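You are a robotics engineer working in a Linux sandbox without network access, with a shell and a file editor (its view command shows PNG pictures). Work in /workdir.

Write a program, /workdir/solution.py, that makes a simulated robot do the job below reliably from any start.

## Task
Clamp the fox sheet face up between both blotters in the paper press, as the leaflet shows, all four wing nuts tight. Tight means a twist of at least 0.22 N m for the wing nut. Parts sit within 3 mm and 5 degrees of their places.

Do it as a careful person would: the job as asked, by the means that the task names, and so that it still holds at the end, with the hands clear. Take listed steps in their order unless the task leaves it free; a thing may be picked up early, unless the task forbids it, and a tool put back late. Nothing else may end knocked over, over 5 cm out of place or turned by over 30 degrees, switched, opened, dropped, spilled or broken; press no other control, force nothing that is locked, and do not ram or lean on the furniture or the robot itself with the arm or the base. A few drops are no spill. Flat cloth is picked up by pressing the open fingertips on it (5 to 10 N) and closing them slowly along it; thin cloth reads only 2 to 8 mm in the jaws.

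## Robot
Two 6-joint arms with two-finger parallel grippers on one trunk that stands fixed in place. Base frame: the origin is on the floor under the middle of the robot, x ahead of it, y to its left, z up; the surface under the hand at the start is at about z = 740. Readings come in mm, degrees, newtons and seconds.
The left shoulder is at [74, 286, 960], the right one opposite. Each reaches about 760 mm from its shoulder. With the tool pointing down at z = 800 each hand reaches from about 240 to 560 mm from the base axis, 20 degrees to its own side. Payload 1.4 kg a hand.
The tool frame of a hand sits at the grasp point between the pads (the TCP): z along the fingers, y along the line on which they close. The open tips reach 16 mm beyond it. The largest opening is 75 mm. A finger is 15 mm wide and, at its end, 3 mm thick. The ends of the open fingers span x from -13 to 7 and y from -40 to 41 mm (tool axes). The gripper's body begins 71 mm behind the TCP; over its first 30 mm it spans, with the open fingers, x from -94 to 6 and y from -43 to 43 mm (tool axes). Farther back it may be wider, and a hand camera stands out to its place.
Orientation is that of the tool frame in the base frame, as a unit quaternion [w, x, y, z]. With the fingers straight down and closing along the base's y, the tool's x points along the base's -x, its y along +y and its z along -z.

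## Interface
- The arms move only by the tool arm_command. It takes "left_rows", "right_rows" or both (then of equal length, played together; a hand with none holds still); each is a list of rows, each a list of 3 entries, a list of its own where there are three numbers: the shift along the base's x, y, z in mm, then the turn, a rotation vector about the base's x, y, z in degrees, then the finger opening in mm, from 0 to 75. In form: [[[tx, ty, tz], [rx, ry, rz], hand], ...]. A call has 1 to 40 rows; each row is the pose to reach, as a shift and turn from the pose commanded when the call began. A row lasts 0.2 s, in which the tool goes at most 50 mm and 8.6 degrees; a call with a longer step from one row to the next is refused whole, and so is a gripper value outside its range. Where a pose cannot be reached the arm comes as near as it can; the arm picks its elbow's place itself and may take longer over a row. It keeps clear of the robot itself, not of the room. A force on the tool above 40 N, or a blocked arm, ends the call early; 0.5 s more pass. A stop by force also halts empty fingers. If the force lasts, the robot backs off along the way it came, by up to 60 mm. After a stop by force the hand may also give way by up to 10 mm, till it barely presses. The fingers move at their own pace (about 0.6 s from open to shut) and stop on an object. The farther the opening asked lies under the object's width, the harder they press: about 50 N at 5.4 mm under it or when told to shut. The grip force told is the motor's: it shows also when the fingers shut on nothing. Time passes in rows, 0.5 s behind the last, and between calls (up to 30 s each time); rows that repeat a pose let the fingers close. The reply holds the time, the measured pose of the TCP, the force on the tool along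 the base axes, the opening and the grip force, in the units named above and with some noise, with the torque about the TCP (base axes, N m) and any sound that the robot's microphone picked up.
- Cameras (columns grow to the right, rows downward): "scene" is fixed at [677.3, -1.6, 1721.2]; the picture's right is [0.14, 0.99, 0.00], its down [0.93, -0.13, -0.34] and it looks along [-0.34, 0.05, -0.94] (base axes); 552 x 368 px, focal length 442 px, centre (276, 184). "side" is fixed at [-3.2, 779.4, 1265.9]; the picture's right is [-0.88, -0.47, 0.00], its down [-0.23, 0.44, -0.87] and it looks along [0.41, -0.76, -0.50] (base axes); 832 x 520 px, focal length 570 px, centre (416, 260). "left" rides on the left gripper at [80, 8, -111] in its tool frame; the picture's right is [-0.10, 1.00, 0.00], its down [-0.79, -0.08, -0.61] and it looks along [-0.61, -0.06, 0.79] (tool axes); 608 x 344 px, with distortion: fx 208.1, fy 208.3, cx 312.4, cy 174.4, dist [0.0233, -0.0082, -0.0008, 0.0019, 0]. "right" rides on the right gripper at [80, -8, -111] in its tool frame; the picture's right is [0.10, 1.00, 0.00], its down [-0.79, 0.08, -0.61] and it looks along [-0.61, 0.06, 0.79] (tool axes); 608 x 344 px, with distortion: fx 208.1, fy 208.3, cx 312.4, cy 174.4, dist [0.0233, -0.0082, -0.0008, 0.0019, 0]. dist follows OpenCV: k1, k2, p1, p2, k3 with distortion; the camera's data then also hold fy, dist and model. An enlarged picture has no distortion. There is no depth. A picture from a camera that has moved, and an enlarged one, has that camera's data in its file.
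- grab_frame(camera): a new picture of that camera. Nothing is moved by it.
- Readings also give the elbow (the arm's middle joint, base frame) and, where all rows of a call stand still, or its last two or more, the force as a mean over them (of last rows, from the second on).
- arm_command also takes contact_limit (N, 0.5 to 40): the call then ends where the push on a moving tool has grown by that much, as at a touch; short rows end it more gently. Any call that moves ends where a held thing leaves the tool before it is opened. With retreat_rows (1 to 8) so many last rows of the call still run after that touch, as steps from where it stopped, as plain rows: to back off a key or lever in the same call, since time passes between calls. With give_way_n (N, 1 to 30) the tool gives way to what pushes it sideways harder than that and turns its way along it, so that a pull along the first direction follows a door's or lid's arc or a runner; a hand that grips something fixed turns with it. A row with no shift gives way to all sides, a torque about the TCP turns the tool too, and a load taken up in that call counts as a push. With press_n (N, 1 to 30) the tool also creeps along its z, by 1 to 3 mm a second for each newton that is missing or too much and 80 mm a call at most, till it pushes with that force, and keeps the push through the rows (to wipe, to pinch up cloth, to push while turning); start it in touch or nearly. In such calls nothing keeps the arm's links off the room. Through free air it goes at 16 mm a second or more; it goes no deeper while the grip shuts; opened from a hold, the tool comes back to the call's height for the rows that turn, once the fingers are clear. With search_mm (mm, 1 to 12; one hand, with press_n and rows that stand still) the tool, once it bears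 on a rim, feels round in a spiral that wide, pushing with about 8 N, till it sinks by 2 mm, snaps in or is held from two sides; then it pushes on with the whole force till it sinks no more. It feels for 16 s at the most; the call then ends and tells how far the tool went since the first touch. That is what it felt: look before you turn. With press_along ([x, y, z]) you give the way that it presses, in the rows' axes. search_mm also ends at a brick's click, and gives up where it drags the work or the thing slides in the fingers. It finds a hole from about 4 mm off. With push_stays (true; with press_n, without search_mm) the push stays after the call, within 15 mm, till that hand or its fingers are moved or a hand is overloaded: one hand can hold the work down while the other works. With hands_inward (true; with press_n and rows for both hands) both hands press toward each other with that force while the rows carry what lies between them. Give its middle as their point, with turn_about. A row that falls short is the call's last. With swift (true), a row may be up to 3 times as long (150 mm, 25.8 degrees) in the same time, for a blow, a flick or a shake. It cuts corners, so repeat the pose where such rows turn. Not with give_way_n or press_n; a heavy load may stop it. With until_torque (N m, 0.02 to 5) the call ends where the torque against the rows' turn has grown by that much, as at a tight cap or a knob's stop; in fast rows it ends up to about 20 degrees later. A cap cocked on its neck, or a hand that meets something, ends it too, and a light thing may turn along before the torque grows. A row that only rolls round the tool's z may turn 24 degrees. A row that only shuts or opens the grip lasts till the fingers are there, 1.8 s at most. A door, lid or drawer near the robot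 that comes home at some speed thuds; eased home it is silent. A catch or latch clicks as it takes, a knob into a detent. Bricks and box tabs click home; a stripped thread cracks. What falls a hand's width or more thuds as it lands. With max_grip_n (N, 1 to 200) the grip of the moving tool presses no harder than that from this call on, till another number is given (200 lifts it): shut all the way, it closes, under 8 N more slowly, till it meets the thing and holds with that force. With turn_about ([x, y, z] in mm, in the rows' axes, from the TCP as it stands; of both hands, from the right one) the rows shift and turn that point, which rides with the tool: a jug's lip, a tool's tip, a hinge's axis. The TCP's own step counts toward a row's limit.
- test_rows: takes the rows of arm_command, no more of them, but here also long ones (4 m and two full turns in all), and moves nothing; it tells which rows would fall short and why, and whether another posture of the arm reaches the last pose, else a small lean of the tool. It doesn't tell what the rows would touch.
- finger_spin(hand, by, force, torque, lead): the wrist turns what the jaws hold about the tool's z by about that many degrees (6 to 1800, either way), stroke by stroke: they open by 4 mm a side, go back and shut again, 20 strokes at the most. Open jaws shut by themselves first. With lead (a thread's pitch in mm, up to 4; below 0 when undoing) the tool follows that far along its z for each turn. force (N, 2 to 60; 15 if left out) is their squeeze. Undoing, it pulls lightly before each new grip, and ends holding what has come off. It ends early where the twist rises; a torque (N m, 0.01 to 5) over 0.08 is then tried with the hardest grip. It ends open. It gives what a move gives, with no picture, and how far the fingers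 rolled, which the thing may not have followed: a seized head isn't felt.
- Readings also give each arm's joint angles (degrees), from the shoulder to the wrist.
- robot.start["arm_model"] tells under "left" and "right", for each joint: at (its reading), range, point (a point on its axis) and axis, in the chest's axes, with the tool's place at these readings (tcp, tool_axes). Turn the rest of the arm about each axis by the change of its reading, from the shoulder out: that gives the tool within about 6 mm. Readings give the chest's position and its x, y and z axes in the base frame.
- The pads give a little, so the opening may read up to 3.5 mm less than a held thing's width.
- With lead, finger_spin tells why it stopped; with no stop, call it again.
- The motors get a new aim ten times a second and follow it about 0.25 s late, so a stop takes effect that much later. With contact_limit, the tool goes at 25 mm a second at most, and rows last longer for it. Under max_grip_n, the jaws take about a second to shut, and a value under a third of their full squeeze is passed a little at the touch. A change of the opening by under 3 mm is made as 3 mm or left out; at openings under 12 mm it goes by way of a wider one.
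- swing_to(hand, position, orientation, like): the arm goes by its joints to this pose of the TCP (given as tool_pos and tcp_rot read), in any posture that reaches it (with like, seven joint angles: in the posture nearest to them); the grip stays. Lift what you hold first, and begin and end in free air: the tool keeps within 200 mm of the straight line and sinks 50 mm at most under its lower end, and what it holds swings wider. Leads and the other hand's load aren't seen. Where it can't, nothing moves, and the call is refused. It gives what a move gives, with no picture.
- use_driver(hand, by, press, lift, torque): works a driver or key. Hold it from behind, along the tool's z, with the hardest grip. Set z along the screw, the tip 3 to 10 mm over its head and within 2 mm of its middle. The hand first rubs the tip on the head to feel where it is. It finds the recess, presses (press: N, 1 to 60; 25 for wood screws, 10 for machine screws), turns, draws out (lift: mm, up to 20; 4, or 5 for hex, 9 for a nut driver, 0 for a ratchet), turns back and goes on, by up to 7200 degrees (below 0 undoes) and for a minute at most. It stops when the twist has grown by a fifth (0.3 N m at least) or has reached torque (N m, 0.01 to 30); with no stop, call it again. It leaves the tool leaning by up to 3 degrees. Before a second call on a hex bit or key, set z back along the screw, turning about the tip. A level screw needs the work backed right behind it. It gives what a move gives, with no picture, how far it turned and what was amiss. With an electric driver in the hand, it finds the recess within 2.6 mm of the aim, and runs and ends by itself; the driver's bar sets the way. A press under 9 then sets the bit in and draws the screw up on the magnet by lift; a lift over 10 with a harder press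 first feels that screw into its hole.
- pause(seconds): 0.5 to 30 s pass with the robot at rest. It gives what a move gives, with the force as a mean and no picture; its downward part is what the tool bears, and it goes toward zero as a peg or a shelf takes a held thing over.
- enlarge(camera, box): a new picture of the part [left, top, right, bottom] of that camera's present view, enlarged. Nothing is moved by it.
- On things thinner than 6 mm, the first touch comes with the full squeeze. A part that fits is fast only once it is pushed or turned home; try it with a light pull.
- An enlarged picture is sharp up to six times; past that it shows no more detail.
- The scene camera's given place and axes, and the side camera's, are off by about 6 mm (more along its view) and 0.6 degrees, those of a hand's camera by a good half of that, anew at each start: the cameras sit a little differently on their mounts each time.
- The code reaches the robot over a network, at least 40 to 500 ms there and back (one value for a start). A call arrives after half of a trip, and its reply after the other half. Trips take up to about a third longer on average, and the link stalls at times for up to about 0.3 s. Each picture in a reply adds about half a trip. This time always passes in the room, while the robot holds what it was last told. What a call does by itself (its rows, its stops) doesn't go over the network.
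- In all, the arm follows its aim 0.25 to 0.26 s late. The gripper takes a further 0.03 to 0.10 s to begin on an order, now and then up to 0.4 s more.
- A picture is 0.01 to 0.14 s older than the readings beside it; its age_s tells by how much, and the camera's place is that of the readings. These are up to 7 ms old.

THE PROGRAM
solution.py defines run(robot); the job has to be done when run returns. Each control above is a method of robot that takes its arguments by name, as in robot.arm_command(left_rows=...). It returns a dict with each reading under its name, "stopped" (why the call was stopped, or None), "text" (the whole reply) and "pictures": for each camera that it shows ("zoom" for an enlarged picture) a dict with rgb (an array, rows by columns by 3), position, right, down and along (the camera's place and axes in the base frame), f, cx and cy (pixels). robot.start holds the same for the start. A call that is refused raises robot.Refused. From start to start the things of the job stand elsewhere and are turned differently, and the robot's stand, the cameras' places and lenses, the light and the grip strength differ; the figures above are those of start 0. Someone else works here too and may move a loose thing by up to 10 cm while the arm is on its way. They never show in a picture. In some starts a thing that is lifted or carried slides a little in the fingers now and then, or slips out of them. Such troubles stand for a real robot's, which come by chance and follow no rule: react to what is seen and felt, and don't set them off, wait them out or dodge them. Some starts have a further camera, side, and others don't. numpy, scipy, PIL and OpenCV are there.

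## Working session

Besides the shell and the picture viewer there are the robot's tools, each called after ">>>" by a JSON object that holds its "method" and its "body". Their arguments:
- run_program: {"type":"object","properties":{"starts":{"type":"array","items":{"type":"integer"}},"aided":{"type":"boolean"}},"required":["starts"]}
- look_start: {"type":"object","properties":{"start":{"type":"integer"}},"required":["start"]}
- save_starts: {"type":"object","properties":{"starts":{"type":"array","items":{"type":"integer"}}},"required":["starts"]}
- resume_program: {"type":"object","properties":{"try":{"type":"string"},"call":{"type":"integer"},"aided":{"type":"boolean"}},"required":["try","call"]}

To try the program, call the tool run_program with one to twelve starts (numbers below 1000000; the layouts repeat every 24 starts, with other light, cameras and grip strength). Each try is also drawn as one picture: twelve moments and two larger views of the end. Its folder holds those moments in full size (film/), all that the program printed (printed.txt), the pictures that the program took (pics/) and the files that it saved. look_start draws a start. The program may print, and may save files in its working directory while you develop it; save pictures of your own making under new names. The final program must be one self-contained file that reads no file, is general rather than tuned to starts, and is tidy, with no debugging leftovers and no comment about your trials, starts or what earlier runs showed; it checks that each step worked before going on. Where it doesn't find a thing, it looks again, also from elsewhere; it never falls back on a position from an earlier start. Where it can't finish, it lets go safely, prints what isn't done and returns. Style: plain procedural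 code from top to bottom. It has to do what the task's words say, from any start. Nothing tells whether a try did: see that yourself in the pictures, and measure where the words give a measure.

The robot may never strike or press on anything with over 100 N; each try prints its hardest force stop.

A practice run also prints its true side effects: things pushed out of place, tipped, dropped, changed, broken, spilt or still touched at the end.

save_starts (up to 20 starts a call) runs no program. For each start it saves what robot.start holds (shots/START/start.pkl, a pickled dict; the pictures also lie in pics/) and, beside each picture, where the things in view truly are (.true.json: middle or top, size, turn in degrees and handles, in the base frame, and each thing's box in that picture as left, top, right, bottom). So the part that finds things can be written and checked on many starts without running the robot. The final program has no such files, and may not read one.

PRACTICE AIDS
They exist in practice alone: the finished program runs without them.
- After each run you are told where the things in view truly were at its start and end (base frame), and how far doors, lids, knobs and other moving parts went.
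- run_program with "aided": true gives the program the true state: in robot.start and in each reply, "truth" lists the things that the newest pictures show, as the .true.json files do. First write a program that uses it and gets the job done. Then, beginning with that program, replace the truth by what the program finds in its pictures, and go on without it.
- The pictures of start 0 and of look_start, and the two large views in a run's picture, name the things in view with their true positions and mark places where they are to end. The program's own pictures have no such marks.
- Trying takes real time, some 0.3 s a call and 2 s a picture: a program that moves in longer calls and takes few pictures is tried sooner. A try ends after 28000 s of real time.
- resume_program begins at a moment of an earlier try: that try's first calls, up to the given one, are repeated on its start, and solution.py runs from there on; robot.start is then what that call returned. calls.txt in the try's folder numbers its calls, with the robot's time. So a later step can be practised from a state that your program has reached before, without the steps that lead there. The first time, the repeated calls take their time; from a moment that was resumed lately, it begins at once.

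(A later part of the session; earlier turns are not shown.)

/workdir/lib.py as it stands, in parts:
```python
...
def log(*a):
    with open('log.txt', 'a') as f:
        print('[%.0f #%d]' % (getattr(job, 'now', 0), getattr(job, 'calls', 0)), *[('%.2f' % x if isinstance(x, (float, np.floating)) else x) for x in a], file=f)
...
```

>>> {"method": "run_program", "body": {"starts": [164,167,168,169,170,171,173,160,163,154], "aided": true}}

```text
start 164: the program ran to its end; ended at 283 s after 212 calls; force stops 0; side effects: none; picture: runs/089_start164/film.png
truly, at the start (base frame, mm): press base middle [466.0, 19.0, 776.0], turned -89.0 degrees; blotter middle [483.0, -208.0, 815.0], turned 90.0 degrees; fox sheet middle [483.0, -161.0, 805.0], turned -90.0 degrees; blotter middle [483.0, -258.0, 815.0], turned 90.0 degrees; press plate middle [481.0, 369.0, 767.0], turned -177.0 degrees; spacer washer middle [274.0, 245.0, 750.0], turned 97.0 degrees; spacer washer middle [493.0, 209.0, 752.0], turned 146.0 degrees; spacer washer middle [447.0, 212.0, 752.0], turned -120.0 degrees; spacer washer middle [326.0, 214.0, 752.0], turned 162.0 degrees; wing nut middle [326.0, -110.0, 758.0], turned 160.0 degrees; wing nut middle [326.0, -172.0, 758.0], turned 175.0 degrees; wing nut middle [309.0, -216.0, 756.0], turned -65.0 degrees; wing nut middle [327.0, -280.0, 756.0], turned -84.0 degrees; sheet holder middle [483.0, -210.0, 762.0], turned -90.0 degrees; press drawing board middle [438.0, 50.0, 744.0], turned -90.0 degrees
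truly, at the end (base frame, mm): press base middle [466.0, 19.0, 776.0], turned -89.0 degrees; blotter middle [465.0, 20.0, 771.0], turned -89.0 degrees; fox sheet middle [465.0, 19.0, 772.0], turned -89.0 degrees; blotter middle [465.0, 19.0, 774.0], turned -89.0 degrees; press plate middle [481.0, 369.0, 767.0], turned -177.0 degrees; spacer washer middle [274.0, 245.0, 750.0], turned 98.0 degrees; spacer washer middle [493.0, 209.0, 752.0], turned 146.0 degrees; spacer washer middle [447.0, 212.0, 752.0], turned -120.0 degrees; spacer washer middle [326.0, 214.0, 752.0], turned 162.0 degrees; wing nut middle [326.0, -110.0, 758.0], turned 160.0 degrees; wing nut middle [326.0, -172.0, 758.0], turned 175.0 degrees; wing nut middle [310.0, -219.0, 756.0], turned -65.0 degrees; wing nut middle [328.0, -282.0, 756.0], turned -84.0 degrees; folded shirt middle [403.0, -695.0, 771.0], turned -89.0 degrees; folded shirt middle [413.0, -691.0, 750.0], turned -91.0 degrees

start 167: the program ran to its end; ended at 384 s after 320 calls; force stops 0; side effects: none; picture: runs/089_start167/film.png
truly, at the start (base frame, mm): press base middle [532.0, 166.0, 776.0], turned 75.0 degrees; blotter middle [583.0, -108.0, 815.0], turned 90.0 degrees; fox sheet middle [583.0, -61.0, 805.0], turned -90.0 degrees; blotter middle [583.0, -158.0, 815.0], turned 90.0 degrees; press plate middle [573.0, 405.0, 767.0], turned -90.0 degrees; spacer washer middle [392.0, 496.0, 752.0], turned 5.0 degrees; spacer washer middle [461.0, 531.0, 752.0], turned -157.0 degrees; spacer washer middle [405.0, 366.0, 752.0], turned -55.0 degrees; spacer washer middle [417.0, 419.0, 752.0], turned 179.0 degrees; wing nut middle [426.0, -10.0, 758.0], turned 160.0 degrees; wing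 nut middle [426.0, -72.0, 758.0], turned 175.0 degrees; wing nut middle [426.0, -134.0, 758.0], turned -170.0 degrees; wing nut middle [442.0, -212.0, 756.0], turned 35.0 degrees; sheet holder middle [583.0, -110.0, 762.0], turned -90.0 degrees; press drawing board middle [538.0, 150.0, 744.0], turned -90.0 degrees
truly, at the end (base frame, mm): press base middle [532.0, 166.0, 776.0], turned 75.0 degrees; blotter middle [531.0, 164.0, 771.0], turned -105.0 degrees; fox sheet middle [532.0, 166.0, 772.0], turned -104.0 degrees; blotter middle [532.0, 167.0, 774.0], turned -103.0 degrees; press plate middle [573.0, 405.0, 767.0], turned -90.0 degrees; spacer washer middle [392.0, 496.0, 752.0], turned 5.0 degrees; spacer washer middle [461.0, 531.0, 752.0], turned -157.0 degrees; spacer washer middle [405.0, 366.0, 752.0], turned -55.0 degrees; spacer washer middle [417.0, 419.0, 752.0], turned 179.0 degrees; wing nut middle [426.0, -10.0, 758.0], turned 160.0 degrees; wing nut middle [426.0, -72.0, 758.0], turned 175.0 degrees; wing nut middle [426.0, -134.0, 758.0], turned -170.0 degrees; wing nut middle [444.0, -211.0, 756.0], turned 35.0 degrees

start 168: the program ran to its end; ended at 402 s after 292 calls; force stops 0; side effects: none; picture: runs/089_start168/film.png
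truly, at the start (base frame, mm): press base middle [503.0, 34.0, 776.0], turned -87.0 degrees; blotter middle [483.0, -158.0, 815.0], turned 90.0 degrees; fox sheet middle [483.0, -111.0, 805.0], turned -90.0 degrees; blotter middle [483.0, -208.0, 815.0], turned 90.0 degrees; press plate middle [469.0, 273.0, 767.0], turned -3.0 degrees; spacer washer middle [349.0, 74.0, 752.0], turned 48.0 degrees; spacer washer middle [344.0, 22.0, 752.0], turned -143.0 degrees; spacer washer middle [281.0, 168.0, 752.0], turned 123.0 degrees; spacer washer middle [295.0, 432.0, 752.0], turned 133.0 degrees; wing nut middle [342.0, -73.0, 756.0], turned 87.0 degrees; wing nut middle [326.0, -122.0, 758.0], turned 175.0 degrees; wing nut middle [326.0, -184.0, 758.0], turned -170.0 degrees; wing nut middle [326.0, -246.0, 758.0], turned -155.0 degrees; press drawing board middle [438.0, 100.0, 744.0], turned -90.0 degrees; sheet holder middle [483.0, -160.0, 762.0], turned -90.0 degrees
truly, at the end (base frame, mm): press base middle [503.0, 34.0, 776.0], turned -87.0 degrees; blotter middle [504.0, 34.0, 771.0], turned -88.0 degrees; fox sheet middle [501.0, 35.0, 772.0], turned -86.0 degrees; blotter middle [502.0, 35.0, 774.0], turned -86.0 degrees; press plate middle [469.0, 273.0, 767.0], turned -3.0 degrees; spacer washer middle [349.0, 74.0, 752.0], turned 48.0 degrees; spacer washer middle [344.0, 22.0, 752.0], turned -143.0 degrees; spacer washer middle [281.0, 168.0, 752.0], turned 123.0 degrees; spacer washer middle [295.0, 432.0, 752.0], turned 133.0 degrees; wing nut middle [342.0, -75.0, 756.0], turned 87.0 degrees; wing nut middle [326.0, -122.0, 758.0], turned 175.0 degrees; wing nut middle [326.0, -184.0, 758.0], turned -170.0 degrees; wing nut middle [326.0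, -246.0, 758.0], turned -155.0 degrees; folded shirt middle [403.0, -645.0, 771.0], turned -89.0 degrees; folded shirt middle [413.0, -641.0, 750.0], turned -91.0 degrees

start 169: the program ran to its end; ended at 330 s after 282 calls; force stops 0; side effects: none; picture: runs/089_start169/film.png
truly, at the start (base frame, mm): press base middle [508.0, 200.0, 776.0], turned -90.0 degrees; blotter middle [533.0, -58.0, 815.0], turned 90.0 degrees; fox sheet middle [533.0, -11.0, 805.0], turned -90.0 degrees; blotter middle [533.0, -108.0, 815.0], turned 90.0 degrees; press plate middle [523.0, 455.0, 767.0], turned -90.0 degrees; spacer washer middle [474.0, 327.0, 752.0], turned 33.0 degrees; spacer washer middle [334.0, 592.0, 752.0], turned -153.0 degrees; spacer washer middle [394.0, 600.0, 749.0], turned 162.0 degrees; spacer washer middle [375.0, 382.0, 752.0], turned -24.0 degrees; wing nut middle [376.0, 40.0, 758.0], turned 160.0 degrees; wing nut middle [370.0, 0.0, 756.0], turned 20.0 degrees; wing nut middle [376.0, -84.0, 758.0], turned -170.0 degrees; wing nut middle [387.0, -160.0, 756.0], turned 90.0 degrees; folded shirt middle [453.0, -545.0, 771.0], turned -89.0 degrees; folded shirt middle [463.0, -540.0, 750.0], turned -91.0 degrees; press drawing board middle [488.0, 200.0, 744.0], turned -90.0 degrees
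truly, at the end (base frame, mm): press base middle [508.0, 200.0, 776.0], turned -90.0 degrees; blotter middle [508.0, 198.0, 771.0], turned -90.0 degrees; fox sheet middle [507.0, 200.0, 772.0], turned -90.0 degrees; blotter middle [506.0, 200.0, 774.0], turned -90.0 degrees; press plate middle [523.0, 455.0, 767.0], turned -90.0 degrees; spacer washer middle [474.0, 327.0, 752.0], turned 33.0 degrees; spacer washer middle [334.0, 592.0, 752.0], turned -153.0 degrees; spacer washer middle [394.0, 600.0, 749.0], turned 162.0 degrees; spacer washer middle [375.0, 382.0, 752.0], turned -24.0 degrees; wing nut middle [376.0, 40.0, 758.0], turned 160.0 degrees; wing nut middle [372.0, 0.0, 756.0], turned 20.0 degrees; wing nut middle [376.0, -84.0, 758.0], turned -170.0 degrees; wing nut middle [387.0, -162.0, 756.0], turned 90.0 degrees

start 170: the program ran to its end; ended at 482 s after 407 calls; force stops 0; side effects: none; picture: runs/089_start170/film.png
truly, at the start (base frame, mm): press base middle [508.0, 200.0, 776.0], turned -90.0 degrees; blotter middle [533.0, -58.0, 815.0], turned 90.0 degrees; fox sheet middle [533.0, -11.0, 805.0], turned -90.0 degrees; blotter middle [533.0, -108.0, 815.0], turned 90.0 degrees; press plate middle [539.0, 542.0, 767.0], turned 0.0 degrees; spacer washer middle [341.0, 211.0, 752.0], turned 87.0 degrees; spacer washer middle [355.0, 321.0, 752.0], turned -81.0 degrees; spacer washer middle [375.0, 427.0, 752.0], turned 71.0 degrees; spacer washer middle [332.0, 544.0, 752.0], turned -70.0 degrees; wing nut middle [377.0, 20.0, 756.0], turned 148.0 degrees; wing nut middle [376.0, -22.0, 758.0], turned 175.0 degrees; wing nut middle [369.0, -100.0, 756.0], turned 14.0 degrees; wing nut middle [376.0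, -146.0, 758.0], turned -155.0 degrees; folded shirt middle [453.0, -545.0, 771.0], turned -89.0 degrees; press drawing board middle [488.0, 200.0, 744.0], turned -90.0 degrees; folded shirt middle [463.0, -540.0, 750.0], turned -91.0 degrees
truly, at the end (base frame, mm): press base middle [508.0, 200.0, 776.0], turned -90.0 degrees; blotter middle [507.0, 201.0, 771.0], turned -90.0 degrees; fox sheet middle [507.0, 201.0, 772.0], turned -90.0 degrees; blotter middle [507.0, 201.0, 774.0], turned -90.0 degrees; press plate middle [539.0, 542.0, 767.0], turned 0.0 degrees; spacer washer middle [341.0, 211.0, 752.0], turned 87.0 degrees; spacer washer middle [355.0, 321.0, 752.0], turned -81.0 degrees; spacer washer middle [375.0, 427.0, 752.0], turned 71.0 degrees; spacer washer middle [332.0, 544.0, 752.0], turned -70.0 degrees; wing nut middle [379.0, 19.0, 756.0], turned 148.0 degrees; wing nut middle [376.0, -22.0, 758.0], turned 175.0 degrees; wing nut middle [372.0, -99.0, 756.0], turned 14.0 degrees; wing nut middle [376.0, -146.0, 758.0], turned -155.0 degrees; folded shirt middle [453.0, -545.0, 771.0], turned -89.0 degrees

start 171: the program ran to its end; ended at 282 s after 233 calls; force stops 0; side effects: none; picture: runs/089_start171/film.png
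truly, at the start (base frame, mm): press base middle [558.0, 150.0, 776.0], turned -90.0 degrees; blotter middle [583.0, -108.0, 815.0], turned 90.0 degrees; fox sheet middle [583.0, -61.0, 805.0], turned -90.0 degrees; blotter middle [583.0, -158.0, 815.0], turned 90.0 degrees; press plate middle [597.0, 409.0, 767.0], turned -86.0 degrees; spacer washer middle [384.0, 523.0, 752.0], turned -89.0 degrees; spacer washer middle [381.0, 188.0, 752.0], turned 137.0 degrees; spacer washer middle [374.0, 273.0, 750.0], turned 17.0 degrees; spacer washer middle [536.0, 539.0, 752.0], turned 101.0 degrees; wing nut middle [426.0, -10.0, 758.0], turned 160.0 degrees; wing nut middle [438.0, -86.0, 756.0], turned 70.0 degrees; wing nut middle [441.0, -143.0, 756.0], turned -55.0 degrees; wing nut middle [426.0, -196.0, 758.0], turned -155.0 degrees; press drawing board middle [538.0, 150.0, 744.0], turned -90.0 degrees; sheet holder middle [583.0, -110.0, 762.0], turned -90.0 degrees
truly, at the end (base frame, mm): press base middle [558.0, 150.0, 776.0], turned -90.0 degrees; blotter middle [558.0, 150.0, 771.0], turned -90.0 degrees; fox sheet middle [557.0, 150.0, 772.0], turned -90.0 degrees; blotter middle [557.0, 150.0, 774.0], turned -89.0 degrees; press plate middle [597.0, 409.0, 767.0], turned -86.0 degrees; spacer washer middle [384.0, 523.0, 752.0], turned -89.0 degrees; spacer washer middle [381.0, 188.0, 752.0], turned 137.0 degrees; spacer washer middle [374.0, 273.0, 750.0], turned 17.0 degrees; spacer washer middle [536.0, 539.0, 752.0], turned 101.0 degrees; wing nut middle [426.0, -10.0, 758.0], turned 160.0 degrees; wing nut middle [438.0, -84.0, 756.0], turned 70.0 degrees; wing nut middle [443.0, -145.0, 756.0], turned -55.0 degrees; wing nut middle [426.0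, -196.0, 758.0], turned -155.0 degrees

start 173: the program ran to its end; ended at 381 s after 296 calls; force stops 0; side effects: none; picture: runs/089_start173/film.png
truly, at the start (base frame, mm): press base middle [560.0, 167.0, 776.0], turned -91.0 degrees; blotter middle [583.0, -58.0, 815.0], turned 90.0 degrees; fox sheet middle [583.0, -11.0, 805.0], turned -90.0 degrees; blotter middle [583.0, -108.0, 815.0], turned 90.0 degrees; press plate middle [584.0, 480.0, 767.0], turned -96.0 degrees; spacer washer middle [385.0, 338.0, 752.0], turned 45.0 degrees; spacer washer middle [393.0, 550.0, 752.0], turned -98.0 degrees; spacer washer middle [392.0, 230.0, 752.0], turned 52.0 degrees; spacer washer middle [422.0, 598.0, 750.0], turned 114.0 degrees; wing nut middle [426.0, 40.0, 758.0], turned 160.0 degrees; wing nut middle [426.0, -22.0, 758.0], turned 175.0 degrees; wing nut middle [426.0, -84.0, 758.0], turned -170.0 degrees; wing nut middle [426.0, -146.0, 758.0], turned -155.0 degrees; folded shirt middle [503.0, -545.0, 771.0], turned -89.0 degrees; folded shirt middle [513.0, -541.0, 750.0], turned -91.0 degrees; press drawing board middle [538.0, 200.0, 744.0], turned -90.0 degrees
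truly, at the end (base frame, mm): press base middle [560.0, 167.0, 776.0], turned -91.0 degrees; blotter middle [561.0, 165.0, 771.0], turned 86.0 degrees; fox sheet middle [559.0, 168.0, 772.0], turned -92.0 degrees; blotter middle [559.0, 166.0, 774.0], turned -93.0 degrees; press plate middle [584.0, 480.0, 767.0], turned -96.0 degrees; spacer washer middle [385.0, 338.0, 752.0], turned 45.0 degrees; spacer washer middle [393.0, 550.0, 752.0], turned -98.0 degrees; spacer washer middle [392.0, 230.0, 752.0], turned 52.0 degrees; spacer washer middle [422.0, 599.0, 750.0], turned 115.0 degrees; wing nut middle [426.0, 40.0, 758.0], turned 160.0 degrees; wing nut middle [426.0, -22.0, 758.0], turned 175.0 degrees; wing nut middle [426.0, -84.0, 758.0], turned -170.0 degrees; wing nut middle [426.0, -146.0, 758.0], turned -155.0 degrees

start 160: the program ran to its end; ended at 253 s after 195 calls; force stops 0; side effects: none; picture: runs/089_start160/film.png
truly, at the start (base frame, mm): press base middle [458.0, 50.0, 776.0], turned -90.0 degrees; blotter middle [483.0, -208.0, 815.0], turned 90.0 degrees; fox sheet middle [483.0, -161.0, 805.0], turned -90.0 degrees; blotter middle [483.0, -258.0, 815.0], turned 90.0 degrees; press plate middle [510.0, 300.0, 767.0], turned 3.0 degrees; spacer washer middle [273.0, 221.0, 749.0], turned -74.0 degrees; spacer washer middle [311.0, 273.0, 752.0], turned 90.0 degrees; spacer washer middle [320.0, 449.0, 750.0], turned -138.0 degrees; spacer washer middle [285.0, 394.0, 752.0], turned -94.0 degrees; wing nut middle [326.0, -110.0, 758.0], turned 160.0 degrees; wing nut middle [326.0, -172.0, 758.0], turned 175.0 degrees; wing nut middle [326.0, -234.0, 758.0], turned -170.0 degrees; wing nut middle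 [326.0, -296.0, 758.0], turned -155.0 degrees; press drawing board middle [438.0, 50.0, 744.0], turned -90.0 degrees; folded shirt middle [403.0, -695.0, 771.0], turned -89.0 degrees; folded shirt middle [413.0, -690.0, 750.0], turned -91.0 degrees
truly, at the end (base frame, mm): press base middle [458.0, 50.0, 776.0], turned -90.0 degrees; blotter middle [459.0, 49.0, 771.0], turned -90.0 degrees; fox sheet middle [457.0, 50.0, 772.0], turned -89.0 degrees; blotter middle [457.0, 51.0, 774.0], turned -89.0 degrees; press plate middle [510.0, 300.0, 767.0], turned 3.0 degrees; spacer washer middle [273.0, 221.0, 749.0], turned -74.0 degrees; spacer washer middle [311.0, 273.0, 752.0], turned 90.0 degrees; spacer washer middle [320.0, 449.0, 750.0], turned -138.0 degrees; spacer washer middle [285.0, 394.0, 752.0], turned -94.0 degrees; wing nut middle [326.0, -110.0, 758.0], turned 160.0 degrees; wing nut middle [326.0, -172.0, 758.0], turned 175.0 degrees; wing nut middle [326.0, -234.0, 758.0], turned -170.0 degrees; wing nut middle [326.0, -296.0, 758.0], turned -155.0 degrees; folded shirt middle [403.0, -695.0, 771.0], turned -89.0 degrees; folded shirt middle [413.0, -690.0, 750.0], turned -91.0 degrees

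start 163: the program ran to its end; ended at 348 s after 418 calls; force stops 0; side effects: none; picture: runs/089_start163/film.png
truly, at the start (base frame, mm): press base middle [458.0, 50.0, 776.0], turned -90.0 degrees; blotter middle [483.0, -208.0, 815.0], turned 90.0 degrees; fox sheet middle [483.0, -161.0, 805.0], turned -90.0 degrees; blotter middle [483.0, -258.0, 815.0], turned 90.0 degrees; press plate middle [519.0, 295.0, 767.0], turned 2.0 degrees; spacer washer middle [386.0, 428.0, 752.0], turned 63.0 degrees; spacer washer middle [303.0, 426.0, 752.0], turned 31.0 degrees; spacer washer middle [341.0, 184.0, 752.0], turned -142.0 degrees; spacer washer middle [275.0, 193.0, 750.0], turned 136.0 degrees; wing nut middle [326.0, -110.0, 758.0], turned 160.0 degrees; wing nut middle [326.0, -172.0, 758.0], turned 175.0 degrees; wing nut middle [326.0, -234.0, 758.0], turned -170.0 degrees; wing nut middle [312.0, -315.0, 756.0], turned -179.0 degrees; sheet holder middle [483.0, -210.0, 762.0], turned -90.0 degrees; press drawing board middle [438.0, 50.0, 744.0], turned -90.0 degrees
truly, at the end (base frame, mm): press base middle [458.0, 50.0, 776.0], turned -90.0 degrees; blotter middle [458.0, 49.0, 771.0], turned -90.0 degrees; fox sheet middle [450.0, 137.0, 771.0], turned -86.0 degrees; blotter middle [483.0, -258.0, 815.0], turned -70.0 degrees; press plate middle [519.0, 295.0, 767.0], turned 2.0 degrees; spacer washer middle [386.0, 428.0, 752.0], turned 63.0 degrees; spacer washer middle [303.0, 426.0, 752.0], turned 31.0 degrees; spacer washer middle [341.0, 184.0, 752.0], turned -142.0 degrees; spacer washer middle [275.0, 193.0, 750.0], turned 136.0 degrees; wing nut middle [326.0, -110.0, 758.0], turned 160.0 degrees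; wing nut middle [326.0, -172.0, 758.0], turned 175.0 degrees; wing nut middle [326.0, -234.0, 758.0], turned -170.0 degrees; wing nut middle [314.0, -315.0, 756.0], turned -179.0 degrees; folded shirt middle [403.0, -695.0, 771.0], turned -89.0 degrees; folded shirt middle [413.0, -691.0, 750.0], turned -91.0 degrees
Not done: laying the sheets (a sheet is not on the base).

start 154: the program ran to its end; ended at 342 s after 249 calls; force stops 0; side effects: none; picture: runs/089_start154/film.png
truly, at the start (base frame, mm): press base middle [558.0, 200.0, 776.0], turned -90.0 degrees; blotter middle [583.0, -58.0, 815.0], turned 90.0 degrees; fox sheet middle [583.0, -11.0, 805.0], turned -90.0 degrees; blotter middle [583.0, -108.0, 815.0], turned 90.0 degrees; press plate middle [507.0, 597.0, 767.0], turned -2.0 degrees; spacer washer middle [435.0, 426.0, 752.0], turned 26.0 degrees; spacer washer middle [407.0, 242.0, 752.0], turned 39.0 degrees; spacer washer middle [373.0, 381.0, 749.0], turned -172.0 degrees; spacer washer middle [372.0, 490.0, 749.0], turned 143.0 degrees; wing nut middle [425.0, 49.0, 756.0], turned -112.0 degrees; wing nut middle [426.0, -22.0, 758.0], turned 175.0 degrees; wing nut middle [426.0, -84.0, 758.0], turned -170.0 degrees; wing nut middle [426.0, -146.0, 758.0], turned -155.0 degrees; press drawing board middle [538.0, 200.0, 744.0], turned -90.0 degrees; folded shirt middle [503.0, -545.0, 771.0], turned -89.0 degrees; folded shirt middle [513.0, -541.0, 750.0], turned -91.0 degrees
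truly, at the end (base frame, mm): press base middle [558.0, 200.0, 776.0], turned -90.0 degrees; blotter middle [558.0, 199.0, 771.0], turned -90.0 degrees; fox sheet middle [558.0, 201.0, 772.0], turned -90.0 degrees; blotter middle [556.0, 200.0, 774.0], turned -89.0 degrees; press plate middle [507.0, 597.0, 767.0], turned -2.0 degrees; spacer washer middle [435.0, 426.0, 752.0], turned 26.0 degrees; spacer washer middle [407.0, 242.0, 752.0], turned 39.0 degrees; spacer washer middle [372.0, 381.0, 749.0], turned -172.0 degrees; spacer washer middle [372.0, 490.0, 749.0], turned 144.0 degrees; wing nut middle [425.0, 51.0, 756.0], turned -112.0 degrees; wing nut middle [426.0, -22.0, 758.0], turned 175.0 degrees; wing nut middle [426.0, -84.0, 758.0], turned -170.0 degrees; wing nut middle [426.0, -146.0, 758.0], turned -155.0 degrees
```

```bash
cd /workdir && d=runs/089_start163; awk '/snapshot laid0/{p=1} p' $d/log.txt | grep -v "drag\|regain" | cut -c1-170 | awk '/_sheet /{q=1} q' | head -22; ls $d/dbg | grep jpg | sed -n 36,56p | tr '\n' ' '; for s in 167 169 173; do echo == $s; grep "TRUE\|snapshot laid\|snapshot plate\|_laid 0.* 120$" runs/089_start$s/log.txt | sed -e "s/\.0\b//g; s/('otter', \[[0-9-]*, [0-9-]*, 39\], [0-9-]*, 90),* *//g" | cut -c1-140 | head -16; done
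```

```text
[122 #94] 031_sheet [ 0.76  2.21  0.41 -0.03  0.04  0.47] 0.86
[130 #102] gap 0.00 0.60
[132 #103] PLAN right 36 [ 0. -1. -0.]
[136 #105]    >> arm_command stopped in row 13 (right hand): the held thing left the tool; the commanded pose is now the measured one
[136 #105] TROUBLE stack_sheets Slip('the arm was stopped: stopped in row 13 (right hand): the held thing left the tool; the commanded pose is now the measured one') 
[136 #105] snapshot trouble105
[150 #116] 032_base [520.  300.  770.5] 0.36
[150 #117] 033_base [462.   50.  770.5] 0.76
[150 #119] 034_plate [520.33 298.54 749.98] 0.89
[150 #121] 035_rack [ 488.6  -213.05  747.88] 1.06 0.88
[150 #123] 036_small [276. 196.] 1.70 [276.56 195.06 749.44] 42.66 0.96
[150 #124] 037_small [342. 188.] 0.54 [343.01 186.61 752.16] 0.11 0.93
[150 #125] 038_small [368. 156.] 0.47 [367.03 150.59 758.99] 88.02 0.30
[150 #126] 039_small [386. 432.] 0.47 [387.08 430.92 752.16] 1.09 0.91
[150 #127] 040_small [536. 164.] 0.44 [539.02 151.8  759.01] 89.87 0.27
[150 #128] 041_small [304. 430.] 0.41 [303.92 428.46 752.15] 1.97 0.87
[150 #130] 042_small [ 318. -314.] 0.68 [ 319.06 -321.56  755.74] 89.74 0.92
[150 #131] 043_small [ 330. -234.] 0.64 [ 329.9  -230.47  747.82] 1.38 0.99
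[150 #132] 044_small [ 330. -172.] 0.60 [ 329.45 -168.7   747.84] 0.82 1.00
[150 #133] 045_small [ 328. -108.] 0.59 [ 329.26 -106.8   748.  ] 0.97 1.00
[150 #133] aim [-0.66  0.61  0.  ]
[150 #133] PLAN right 36 [ 0. -1. -0.]
036_small.jpg 037_small.jpg 038_small.jpg 039_small.jpg 040_small.jpg 041_small.jpg 042_small.jpg 043_small.jpg 044_small.jpg 045_small.jpg 046_held.jpg 047_held.jpg 048_base.jpg 049_base.jpg 050_plate.jpg 051_rack.jpg 052_small.jpg 053_small.jpg 054_small.jpg 055_small.jpg 056_small.jpg == 167
[122 #96] TRUE [532, 166] 75.00 [('otter', [0, -3, -5], 0, 0), ('plate', [41, 239, -9], 15, 0)]
[122 #96] snapshot laid0
[122 #98] 032_laid 0 [-0.89  2.9   0.27] 0.99 120
[174 #146] TRUE [532, 166] 75.00 [('otter', [0, -1, -5], 0, 0), ('plate', [41, 239, -9], 15, 0)]
[174 #148] 052_laid 0 [0.24 0.97 0.33] 0.99 120
[212 #172] TRUE [532, 166] 75.00 [('otter', [-1, -2, -5], 0, 0), ('sheet', [-1, -2, -4], 0, 0), ('plate', [41, 239, -9], 15, 0)]
[212 #172] snapshot laid1
[254 #211] TRUE [532, 166] 75.00 [('otter', [-1, -2, -5], 0, 0), ('sheet', [0, 0, -4], 1, 0), ('plate', [41, 239, -9], 15, 0)]
[254 #215] 074_laid 0 [0.54 1.97 0.33] 0.99 120
[292 #240] TRUE [532, 166] 75.00 [('otter', [-1, -2, -5], 0, 0), ('otter', [-2, -3, -2], 1, 0), ('sheet', [0, 0, -4], 1, 0), ('plate', [41, 
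[292 #240] snapshot laid2
[345 #288] TRUE [532, 166] 75.00 [('otter', [-1, -2, -5], 0, 0), ('otter', [2, 9, -2], 3, 0), ('sheet', [0, 0, -4], 1, 0), ('plate', [41, 23
[379 #312] TRUE [532, 166] 75.00 [('otter', [-1, -2, -5], 0, 0), ('otter', [0, 1, -2], 2, 0), ('sheet', [0, 0, -4], 1, 0), ('plate', [41, 23
[379 #316] TRUE [532, 166] 75.00 [('otter', [-1, -2, -5], 0, 0), ('otter', [0, 1, -2], 2, 0), ('sheet', [0, 0, -4], 1, 0), ('plate', [41, 23
[379 #317] TRUE [532, 166] 75.00 [('otter', [-1, -2, -5], 0, 0), ('otter', [0, 1, -2], 2, 0), ('sheet', [0, 0, -4], 1, 0), ('plate', [41, 23
== 169
[114 #91] TRUE [508, 200] -90.00 [('otter', [0, -1, -5], 0, 0), ('otter', [26, -313, 39], 1, 89), ('plate', [15, 255, -9], 0, 0)]
[114 #91] snapshot laid0
[114 #93] 030_laid 0 [-0.08 -1.54 -0.33] 0.99 120
[161 #143] TRUE [508, 200] -90.00 [('otter', [0, -1, -5], 0, 0), ('otter', [26, -313, 39], 1, 89), ('plate', [15, 255, -9], 0, 0)]
[161 #145] 051_laid 0 [ 0.07 -1.29 -0.33] 0.99 120
[200 #172] TRUE [508, 200] -90.00 [('otter', [0, -2, -5], 0, 0), ('sheet', [0, -1, -4], 0, 0), ('plate', [15, 255, -9], 0, 0)]
[200 #172] snapshot laid1
[237 #204] TRUE [508, 200] -90.00 [('otter', [0, -2, -5], 0, 0), ('sheet', [-1, 0, -4], 0, 0), ('plate', [15, 255, -9], 0, 0)]
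[237 #208] 070_laid 0 [-0.23 -2.59 -0.51] 0.98 120
[279 #237] TRUE [508, 200] -90.00 [('otter', [0, -2, -5], 0, 0), ('otter', [1, -1, -2], 0, 0), ('sheet', [-1, 0, -4], 0, 0), ('plate', [15, 
[279 #237] snapshot laid2
[322 #271] TRUE [508, 200] -90.00 [('otter', [0, -2, -5], 0, 0), ('otter', [-2, 0, -2], 0, 0), ('sheet', [-1, 0, -4], 0, 0), ('plate', [15, 
[322 #275] TRUE [508, 200] -90.00 [('otter', [0, -2, -5], 0, 0), ('otter', [-2, 0, -2], 0, 0), ('sheet', [-1, 0, -4], 0, 0), ('plate', [15, 
[322 #276] TRUE [508, 200] -90.00 [('otter', [0, -2, -5], 0, 0), ('otter', [-2, 0, -2], 0, 0), ('sheet', [-1, 0, -4], 0, 0), ('plate', [15, 
== 173
[125 #97] TRUE [560, 167] -91.00 [('otter', [0, -7, -5], -2, 180), ('sheet', [21, -170, 29], 6, 93), ('plate', [24, 313, -9], -5, 0)]
[125 #97] snapshot laid0
[125 #99] 031_laid 0 [ 0.04 -6.53 -1.82] 0.98 120
[184 #152] TRUE [560, 167] -91.00 [('otter', [1, 3, -5], -2, 180), ('sheet', [21, -170, 29], 6, 93), ('plate', [24, 313, -9], -5, 0)]
[184 #154] 054_laid 0 [ 0.98  3.01 -1.31] 0.98 120
[226 #176] TRUE [560, 167] -91.00 [('otter', [0, 1, -5], -2, 180), ('sheet', [21, -170, 29], 6, 93), ('plate', [24, 313, -9], -5, 0)]
[226 #178] 062_laid 0 [ 0.28  1.01 -1.49] 0.98 120
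[262 #201] TRUE [560, 167] -91.00 [('otter', [1, -2, -5], -3, 180), ('sheet', [-1, -4, -4], -1, 0), ('plate', [24, 313, -9], -5, 0)]
[262 #201] snapshot laid1
[297 #224] TRUE [560, 167] -91.00 [('otter', [1, -2, -5], -3, 180), ('sheet', [-1, 1, -4], 0, 0), ('plate', [24, 313, -9], -5, 0)]
[297 #228] 077_laid 0 [ 0.98 -1.99 -2.27] 0.98 120
[336 #253] TRUE [560, 167] -91.00 [('otter', [1, -2, -5], -3, 180), ('otter', [-1, -3, -2], -2, 0), ('sheet', [-1, 1, -4], -1, 0), ('plate',
[336 #253] snapshot laid2
[375 #288] TRUE [560, 167] -91.00 [('otter', [1, -2, -5], -3, 180), ('otter', [-1, -1, -2], -2, 0), ('sheet', [-1, 1, -4], -1, 0), ('plate',
[375 #292] TRUE [560, 167] -91.00 [('otter', [1, -2, -5], -3, 180), ('otter', [-1, -1, -2], -2, 0), ('sheet', [-1, 1, -4], -1, 0), ('plate',
[375 #293] TRUE [560, 167] -91.00 [('otter', [1, -2, -5], -3, 180), ('otter', [-1, -1, -2], -2, 0), ('sheet', [-1, 1, -4], -1, 0), ('plate',
```

View /workdir/runs/089_start163/film.png

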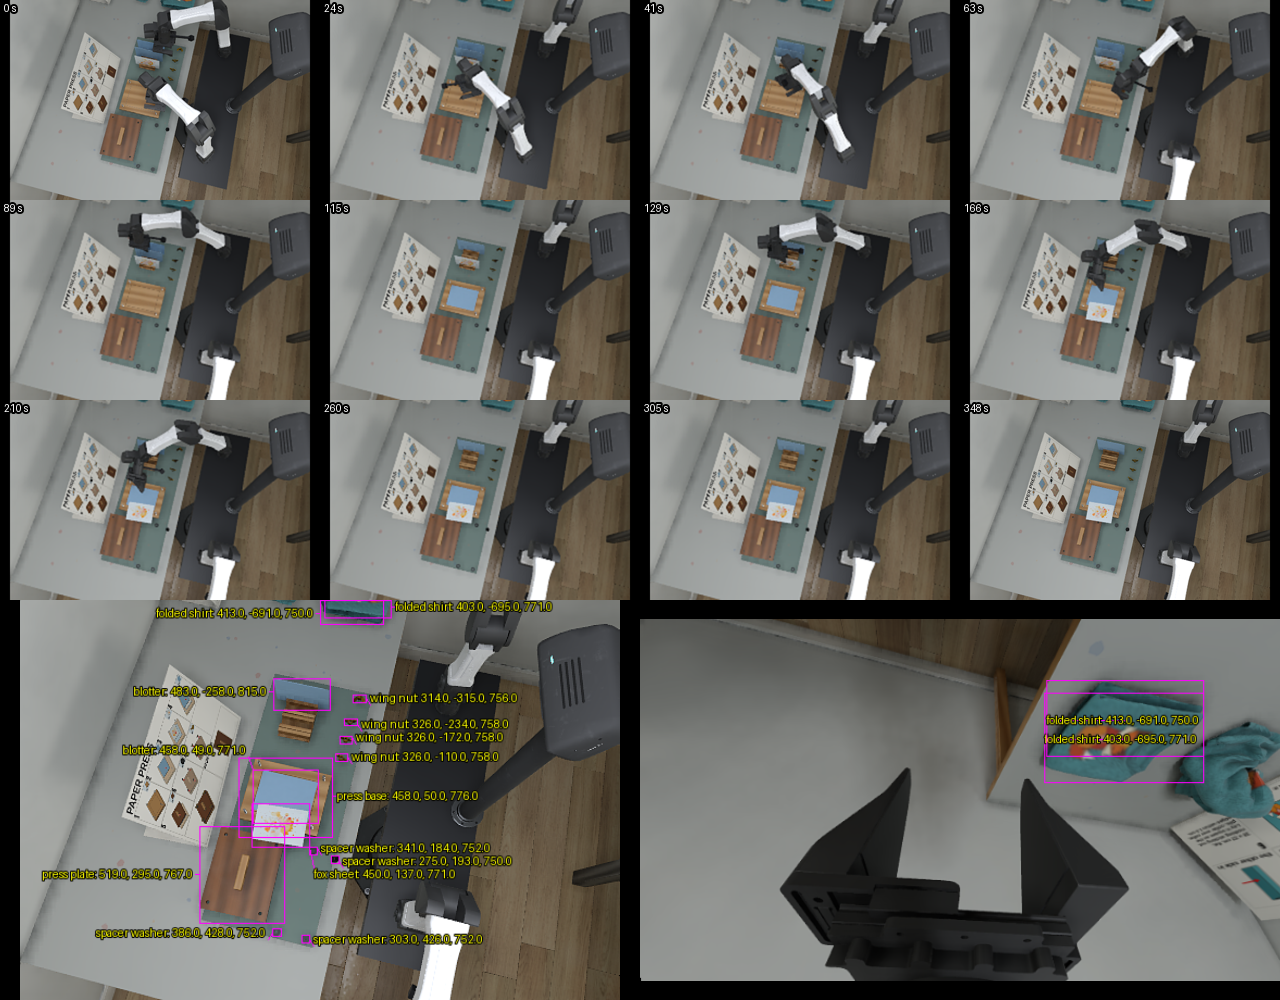

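```bash
cd /workdir && cat > t91.py <<'E'
import re,glob,numpy as np,sys
np.set_printoptions(precision=1,suppress=True,floatmode='fixed',sign=' ')
v=lambda s:np.array(s.split(),float)
for f in sorted(sum([glob.glob(f'runs/{a}_*/log.txt') for a in sys.argv[1:]],[])):
    t=open(f).read()
    if 'snapshot laid2' not in t: continue
    a,b=t.split('snapshot laid0',1); b,c=b.split('snapshot laid1',1); c,d=c.split('snapshot laid2',1)
    l0=v(re.findall(r'_laid 0 \[([^\]]*)\]',b)[-1]); l1=v(re.findall(r'_laid 0 \[([^\]]*)\]',c)[-1])
    f1=v(re.findall(r'_laid 1 \[([^\]]*)\]',c)[0])
    dr=[re.findall(r'_drift \[([^\]]*)\] \[[^\]]*\] (\S+)',x)[-1] for x in (a,b,c)]
    e=re.findall(r'ease \[([^\]]*)\] (\S+)',b)[-1]; to=v(re.findall(r'touch \[([^\]]*)\]',b)[-1])
    pl=re.findall(r'PLAN (\w)\w+ (\d+) \[([^\]]*)\]',b)[-1]
    print(f[5:8],f[14:17],pl[0],pl[1],'%.1f'%v(pl[2])[0],'moved',l1-l0,'fox',f1[:2],'dz',np.array([v(x[0])[2] for x in dr]),dr[1][1],'touch %.1f'%to[2],'above',e[1])
E
python3 t91.py 084 085 089
```

```text
084 164 r 36 0.0 moved [ 0.2  0.2  0.0] fox [-2.9 -2.5] dz [ 0.4  1.3 -0.7] 0.76 touch 0.1 above -2.78
084 165 r 36 -0.4 moved [ 0.0 -0.1 -0.1] fox [ 0.8  5.8] dz [-0.2  1.3  2.1] 0.70 touch 2.8 above 3.40
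084 166 l 36 -0.6 moved [-0.2 -0.3  0.1] fox [ 1.4 -0.1] dz [-0.3 -2.2 -0.8] 0.73 touch 3.7 above -4.96
084 167 r 36 -0.6 moved [ 0.0  0.0  0.0] fox [ 0.1 -3.7] dz [-0.3 -2.7 -0.7] 0.57 touch 3.1 above -0.18
084 168 r 36 -0.2 moved [ 0.2  0.0  0.0] fox [ 0.6  2.9] dz [ 0.5 -2.3  3.7] 0.76 touch 4.3 above -1.76
084 169 r 36 -0.4 moved [ 0.0  0.0  0.0] fox [-0.3 -0.7] dz [ 0.2  1.2 -0.7] 0.77 touch 5.3 above -3.63
084 170 r 36 -0.4 moved [ 0.0 -0.5 -0.1] fox [-2.0 -0.8] dz [ 2.1  3.4  3.6] 0.60 touch -0.5 above -2.60
084 171 r 36 -0.6 moved [ 0.1  0.0  0.0] fox [-2.3 -1.1] dz [ 0.7 -9.5  1.3] 0.74 touch 2.3 above -8.08
084 172 r 36 -0.4 moved [ 0.0 -0.3  0.0] fox [ 1.0  4.5] dz [-0.7 -0.8 -0.9] 0.68 touch 5.6 above 1.04
084 173 r 36 -0.7 moved [ 0.3 -0.3  0.0] fox [-2.9  3.5] dz [ 1.2  0.1  1.5] 0.92 touch 2.7 above -4.20
084 174 r 36 -0.2 moved [ 0.1  0.0  0.0] fox [-0.7 -1.4] dz [ 1.6 -5.2  2.2] 0.64 touch 4.0 above -3.75
084 175 r 36 -0.2 moved [ 0.0  0.0  0.0] fox [-1.3  1.7] dz [ 1.9  1.5  0.4] 0.83 touch 0.0 above 1.13
085 164 r 36 -0.0 moved [-0.2 -0.6 -0.1] fox [ 0.1 -0.7] dz [ 0.2  0.8  0.1] 0.76 touch 2.9 above 2.95
085 169 r 36 -0.4 moved [-0.1  0.0  0.0] fox [ 1.4  2.7] dz [ 0.8  1.0  0.5] 0.82 touch 4.1 above -0.12
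085 170 r 36 -0.4 moved [-0.1 -0.2 -0.1] fox [-2.5 -0.8] dz [ 3.1  3.9  3.0] 0.61 touch -1.6 above -0.19
085 171 r 36 -0.6 moved [ 0.0  0.0  0.0] fox [-0.3  0.7] dz [ 0.9 -8.7  1.2] 0.70 touch 3.4 above -6.73
085 174 r 36 -0.2 moved [ 0.0  0.0  0.0] fox [ 0.5  0.6] dz [ 1.6  1.2  2.5] 0.71 touch 2.6 above 0.73
085 175 r 36 -0.2 moved [ 0.0  0.0  0.0] fox [ 0.8 -0.3] dz [ 2.3  0.9  1.9] 0.73 touch 1.6 above 1.46
089 154 r 36 -0.6 moved [ 0.0  0.0 -0.1] fox [-0.1 -0.7] dz [ 0.2  0.4  0.2] 0.69 touch 2.3 above -3.59
089 160 r 36 -0.0 moved [-0.6 -0.7 -0.1] fox [-1.9  0.0] dz [ 2.5  2.0  2.1] 0.77 touch 0.6 above 3.13
089 164 r 36 -0.0 moved [ 0.0  0.0  0.0] fox [-1.3 -0.1] dz [-0.6  0.1  0.9] 0.75 touch 1.8 above -0.02
089 167 r 36 -0.6 moved [ 0.3  1.0  0.0] fox [ 0.6  2.3] dz [ 0.0  0.1 -1.6] 0.64 touch 0.6 above 1.51
089 168 r 36 -0.2 moved [ 0.0  0.0  0.0] fox [ 0.5  4.8] dz [ 0.1 -1.8  1.3] 0.74 touch 4.5 above -0.01
089 169 r 36 -0.4 moved [-0.3 -1.3 -0.2] fox [ 0.5 -0.7] dz [-0.3  0.9 -0.7] 0.76 touch 3.8 above 2.38
089 170 r 36 -0.4 moved [ 0.0  0.0  0.0] fox [-1.1  0.8] dz [ 3.5  3.0  4.4] 0.80 touch 2.7 above 1.23
089 171 r 36 -0.6 moved [ 0.0  0.0  0.0] fox [-1.0 -1.4] dz [ 0.4 -8.5  1.1] 0.75 touch 1.6 above -9.07
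089 173 r 36 -0.6 moved [ 0.7 -3.0 -0.8] fox [-0.3 -3.7] dz [ 1.2  2.0  0.1] 0.58 touch 1.2 above 0.51
```

```bash
cd /workdir && grep -n "def top_down" -A14 src/*.py | cut -d- -f3-; grep -n "def rectangles" -A24 src/*.py | cut -d- -f3-; grep -n "^MAP\|^PRESS\|^BOARD\|^RIMMED" src/*.py; grep -n "def bluish" -A4 src/*.py | cut -d- -f3-;  grep -n "def blue_outside\|def any_edge\|def contrast\|def blue_inside\|def dark_inside\|def woody" -A3 src/*.py | cut -d- -f3-; grep -n "class Slip" -B3 -A4 src/*.py | cut -d- -f3-; grep -n "def checked" -A10 src/*.py | cut -d- -f3-
```

```text
src/e_survey.py:46:def top_down(view, z):
    """The view drawn as a map of the level z, and which of the map's cells it shows."""
    return sample(view.image, project(view, map_points(z))), in_sight(view, map_points(z))


def masked_mean(values, mask, kernel):
    total, weight = (cv2.filter2D(a.astype("f4"), -1, kernel.astype("f4"), borderType=cv2.BORDER_CONSTANT)
                     for a in (values * mask, mask))
    return total / np.maximum(weight, 0.5 * kernel.sum())


def peaks(score, apart, count):
    """Map cells of the highest scores, at least so many mm apart."""
    score, cells = score.copy(), []
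    for _ in range(count):
src/e_survey.py:68:def rectangles(evidence, half, z, yaws, allowed, count):
    """Poses of the rectangles that best match a map of evidence for (1) and against (-1) them."""
    reach = 2 * int(np.hypot(*half) / 2) + 20
    offsets = np.stack(np.meshgrid(*[np.arange(-reach, reach + 1, 2.0)] * 2, indexing="ij"), -1)
    scores = []
    for yaw in yaws:
        beyond = (np.abs(offsets @ rot(Z, yaw)[:2, :2]) - half).max(-1)
        kernel = np.where(beyond < 0, 1, -1.0 * (beyond < 18)).astype("f4")
        scores.append(cv2.filter2D(evidence.astype("f4"), -1, kernel, borderType=cv2.BORDER_CONSTANT))
    scores = np.array(scores)
    return [flat(*MAP[cell], z, yaws[scores[:, cell[0], cell[1]].argmax()])
            for cell in peaks(scores.max(0) * allowed, 150, count)]


def over_board(points, margin):
    return (np.abs(apply(inv(job.board), points)[..., :2]) < np.add(BOARD, margin)).all(-1)


def find_board(view):
    image, shown = top_down(view, BOARD_Z)
    bare = shown & (woody(image) < 0.2) & (bluish(image) < 0.2) & (image[..., 1] > 30)
    near = (np.abs(MAP - [490, 100]) < [200, 350]).all(-1)
    table, board = np.percentile(greenness(image)[bare & near], [15, 85])
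    evidence = (2 * ramp(greenness(image), table, board) - 1) * bare
    boards = rectangles(evidence, BOARD, BOARD_Z, np.arange(-8, 8.1, 1), near, 1)
src/a_geom.py:23:BOARD, TRUNK = (160.0, 395.0), (177.0, 422.0, 850.0)
src/a_geom.py:24:PRESS = (118.0, 95.0)
src/d_shapes.py:87:RIMMED_BASE = make_kind(BASE.body, woody, any_edge, 8, BASE.marks)
src/e_survey.py:3:MAP = np.stack(np.meshgrid(np.arange(180, 820, 2.0), np.arange(-600, 820, 2.0), indexing="ij"), -1)
src/c_vis.py:110:def bluish(colour):
    red, blue, _ = tints(colour)
    return ramp(blue - red, 0.2, 0.32) * ramp(blue, 0.04, 0.1)


src/c_vis.py:100:def woody(colour):
    red, blue, _ = tints(colour)
    return ramp(red - blue, 0.10, 0.22) * ramp(red, 0.0, 0.06)


src/c_vis.py:128:def contrast(a, b):
    return np.abs(a - b).sum(-1) / (a + b + 20).sum(-1)



src/c_vis.py:139:def any_edge(inside, on, outside):
    return contrast(inside, outside)


src/c_vis.py:143:def dark_inside(inside, on, outside):
    return np.maximum((outside - inside).sum(-1), 0) / (inside + outside + 20).sum(-1)



src/c_vis.py:167:def blue_inside(inside, on, outside):
    return contrast(inside, outside) * np.maximum(bluish(inside), bluer(inside, outside))


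src/c_vis.py:171:def blue_outside(inside, on, outside):
    return contrast(inside, outside) * bluer(outside, inside)


    """A step did not work."""


src/a_geom.py:38:class Slip(Trouble):
    """What was held has left the fingers."""


# ---------------------------------------------------------------- geometry
src/b_arm.py:284:def checked(reply):
    if reply["stopped"]:
        raise (Slip if "left the tool" in reply["stopped"] else Trouble)("the arm was stopped: " + reply["stopped"])
    return reply


def regain(arm):
    """Sets the commanded pose anew, in free air: it drifts over many calls, and is lost where one ends early."""
    T = forward(arm, against_friction(arm, arm.q, arm.q))
    x, y, z, w = Rotation.from_matrix(T[:3, :3]).as_quat()
    try:
```

```bash
cd /workdir && grep "TROUBLE\|snapshot trouble" runs/089_start163/log.txt | cut -c1-110 | head -10; sed -n 88,184p src/c_vis.py; grep -n "def scene_view" -A12 src/*.py | cut -d- -f3-;  grep -n "def find_edges" -A28 src/*.py | cut -d- -f3-
```

```text
[136 #105] TROUBLE stack_sheets Slip('the arm was stopped: stopped in row 13 (right hand): the held thing left
[136 #105] snapshot trouble105
[166 #137] TROUBLE stack_sheets Trouble('the sheet is not in the hand as it was') 
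[166 #137] snapshot trouble137
[204 #169] TROUBLE stack_sheets Trouble('the sheet is not in the hand as it was') 
[204 #169] snapshot trouble169
[217 #198] TROUBLE stack_sheets Trouble('a sheet is not on the base') 
[217 #198] snapshot trouble198
[233 #225] TROUBLE stack_sheets Trouble('a sheet is not on the base') 
[233 #225] snapshot trouble225
    pixels = project(view, P)
    return ((pixels > border) & (pixels < np.array(view.image.shape[1::-1]) - border)).all(-1)


# ---------------------------------------------------------------- colours

def tints(colour):
    """Logarithms of red over green, blue over green, and green."""
    logs = np.log(colour + 4)
    return logs[..., 0] - logs[..., 1], logs[..., 2] - logs[..., 1], logs[..., 1]


def woody(colour):
    red, blue, _ = tints(colour)
    return ramp(red - blue, 0.10, 0.22) * ramp(red, 0.0, 0.06)


def brassy(colour):
    red, blue, _ = tints(colour)
    return ramp(-blue, 0.12, 0.35) * ramp(-blue - 1.5 * red, -0.05, 0.12)


def bluish(colour):
    red, blue, _ = tints(colour)
    return ramp(blue - red, 0.2, 0.32) * ramp(blue, 0.04, 0.1)


def steely(colour):
    return ramp(colour[..., 2] / (colour[..., 0] + 10), 0.6, 0.85) * ramp(colour[..., 2], 40, 90)


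def greenness(colour):
    red, blue, _ = tints(colour)
    return -red - blue / 2


def darkness(colour):
    return (5.5 - tints(colour)[2]) * (1 - woody(colour) / 4)


def contrast(a, b):
    return np.abs(a - b).sum(-1) / (a + b + 20).sum(-1)


# An edge rule rates the colours just inside, on and just outside a supposed edge.

def dark_line(inside, on, outside):
    sides = np.minimum(inside[..., 1], outside[..., 1])
    return np.clip((sides - on[..., 1]) / (sides + 10), 0, 1) * np.maximum(woody(inside), woody(outside))


def any_edge(inside, on, outside):
    return contrast(inside, outside)


def dark_inside(inside, on, outside):
    return np.maximum((outside - inside).sum(-1), 0) / (inside + outside + 20).sum(-1)


def dark_on_wood(inside, on, outside):
    (red, blue, _), (other_red, other_blue, _) = tints(outside), tints(inside)
    browner = ramp(red - blue - other_red + other_blue, 0.15, 0.3)
    return np.maximum(contrast(inside, outside) * browner, dark_inside(inside, on, outside) / 4)


def grey_inside(inside, on, outside):
    less_green = (greenness(outside) - greenness(inside) - 0.04) * ramp(outside[..., 1], 15, 40) * (1 - woody(inside))
    return np.maximum(dark_inside(inside, on, outside), less_green / 2)


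def green_inside(inside, on, outside):
    return contrast(inside, outside) * ramp(greenness(inside) - greenness(outside), 0, 0.08) * (1 - woody(outside))


def bluer(a, b):
    (red, blue, _), (other_red, other_blue, _) = tints(a), tints(b)
    return ramp(blue - red - other_blue + other_red, 0.05, 0.18) * ramp(blue - red, 0, 0.12)


def blue_inside(inside, on, outside):
    return contrast(inside, outside) * np.maximum(bluish(inside), bluer(inside, outside))


def blue_outside(inside, on, outside):
    return contrast(inside, outside) * bluer(outside, inside)


def shaded_outside(inside, on, outside):
    (red, blue, green), (other_red, other_blue, other_green) = tints(inside), tints(outside)
    step = green - np.minimum(other_green, tints(on)[2])
    return step * (1 - ramp(np.abs(blue - red - other_blue + other_red), 0.08, 0.16))


def brass_inside(inside, on, outside):
    return contrast(inside, outside) * np.maximum(brassy(inside) - 0.7 * brassy(outside), 0)


src/c_vis.py:69:def scene_view(points, pad):
    view = enlarged("scene", job.scene_pose, points, pad)
    for arm in job.arms:
        view.screens += finger_bodies(arm) + arm_bodies(arm, arm.q)
    return view


def hand_view(arm, points, pad):
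    view = enlarged(arm.name, tool_pose(arm) @ camera_mount(arm), points, pad)
    view.screens = finger_bodies(arm)
    return view


src/d_shapes.py:111:def find_edges(view, T, P, D, rule, span):
    """Seeks edges up to span pixels across the projected points: their places, normals and strengths."""
    pixels, normal = pixels_and_normals(view, T, P, D)
    steps = np.arange(-int(2 * span) - 5, int(2 * span) + 6) / 2
    spots = (pixels[:, None, None] + steps[:, None, None] * normal[:, None, None]
             + np.array([[-1.5], [0], [1.5]]) * (normal[:, ::-1] * [1, -1])[:, None, None])
    profile = sample(view.image, spots).mean(2)
    score, steps = rule(profile[:, :-8], profile[:, 4:-4], profile[:, 8:]), steps[4:-4]
    crests = score[:, 1:-1] * (score[:, 1:-1] >= np.maximum(score[:, :-2], score[:, 2:]))
    crests *= sample(view.decoys, spots[:, 5:-5, 1]) < 0.5
    best, each = np.argmax(crests * (1 - 0.6 * (steps[1:-1] / span) ** 2), 1), np.arange(len(P))
    a, b, c = (score[each, best + i] for i in range(3))
    offset = steps[best + 1] + 0.25 * np.clip((a - c) / (a - 2 * b + c - 1e-9), -1, 1)
    if rule is not dark_line:
        across = profile[each[:, None], best[:, None] + np.arange(11)]
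        change = across[:, -1:] - across[:, :1]
        mix = ((across - across[:, :1]) * change).sum(2) / ((change ** 2).sum(2) + 1)
        offset = steps[best + 1] + (5.5 - np.clip(mix, 0, 1).sum(1)) / 2
    return pixels + offset[:, None] * normal, normal, ramp(crests[each, best], 0.025, 0.1)


def fit(view, T, shape, spread, spans, prior=None):
    """Moves the pose T until the shape's edges lie on those in the view.

    The shape is a kind of part or a list of edges; spread tells how far the pose may leave
    the prior. Returns the pose and the share of the visible edge points that were found.
    """
    prior, stiffness = T if prior is None else prior, 1 / np.square(spread)
    for span in spans:
```

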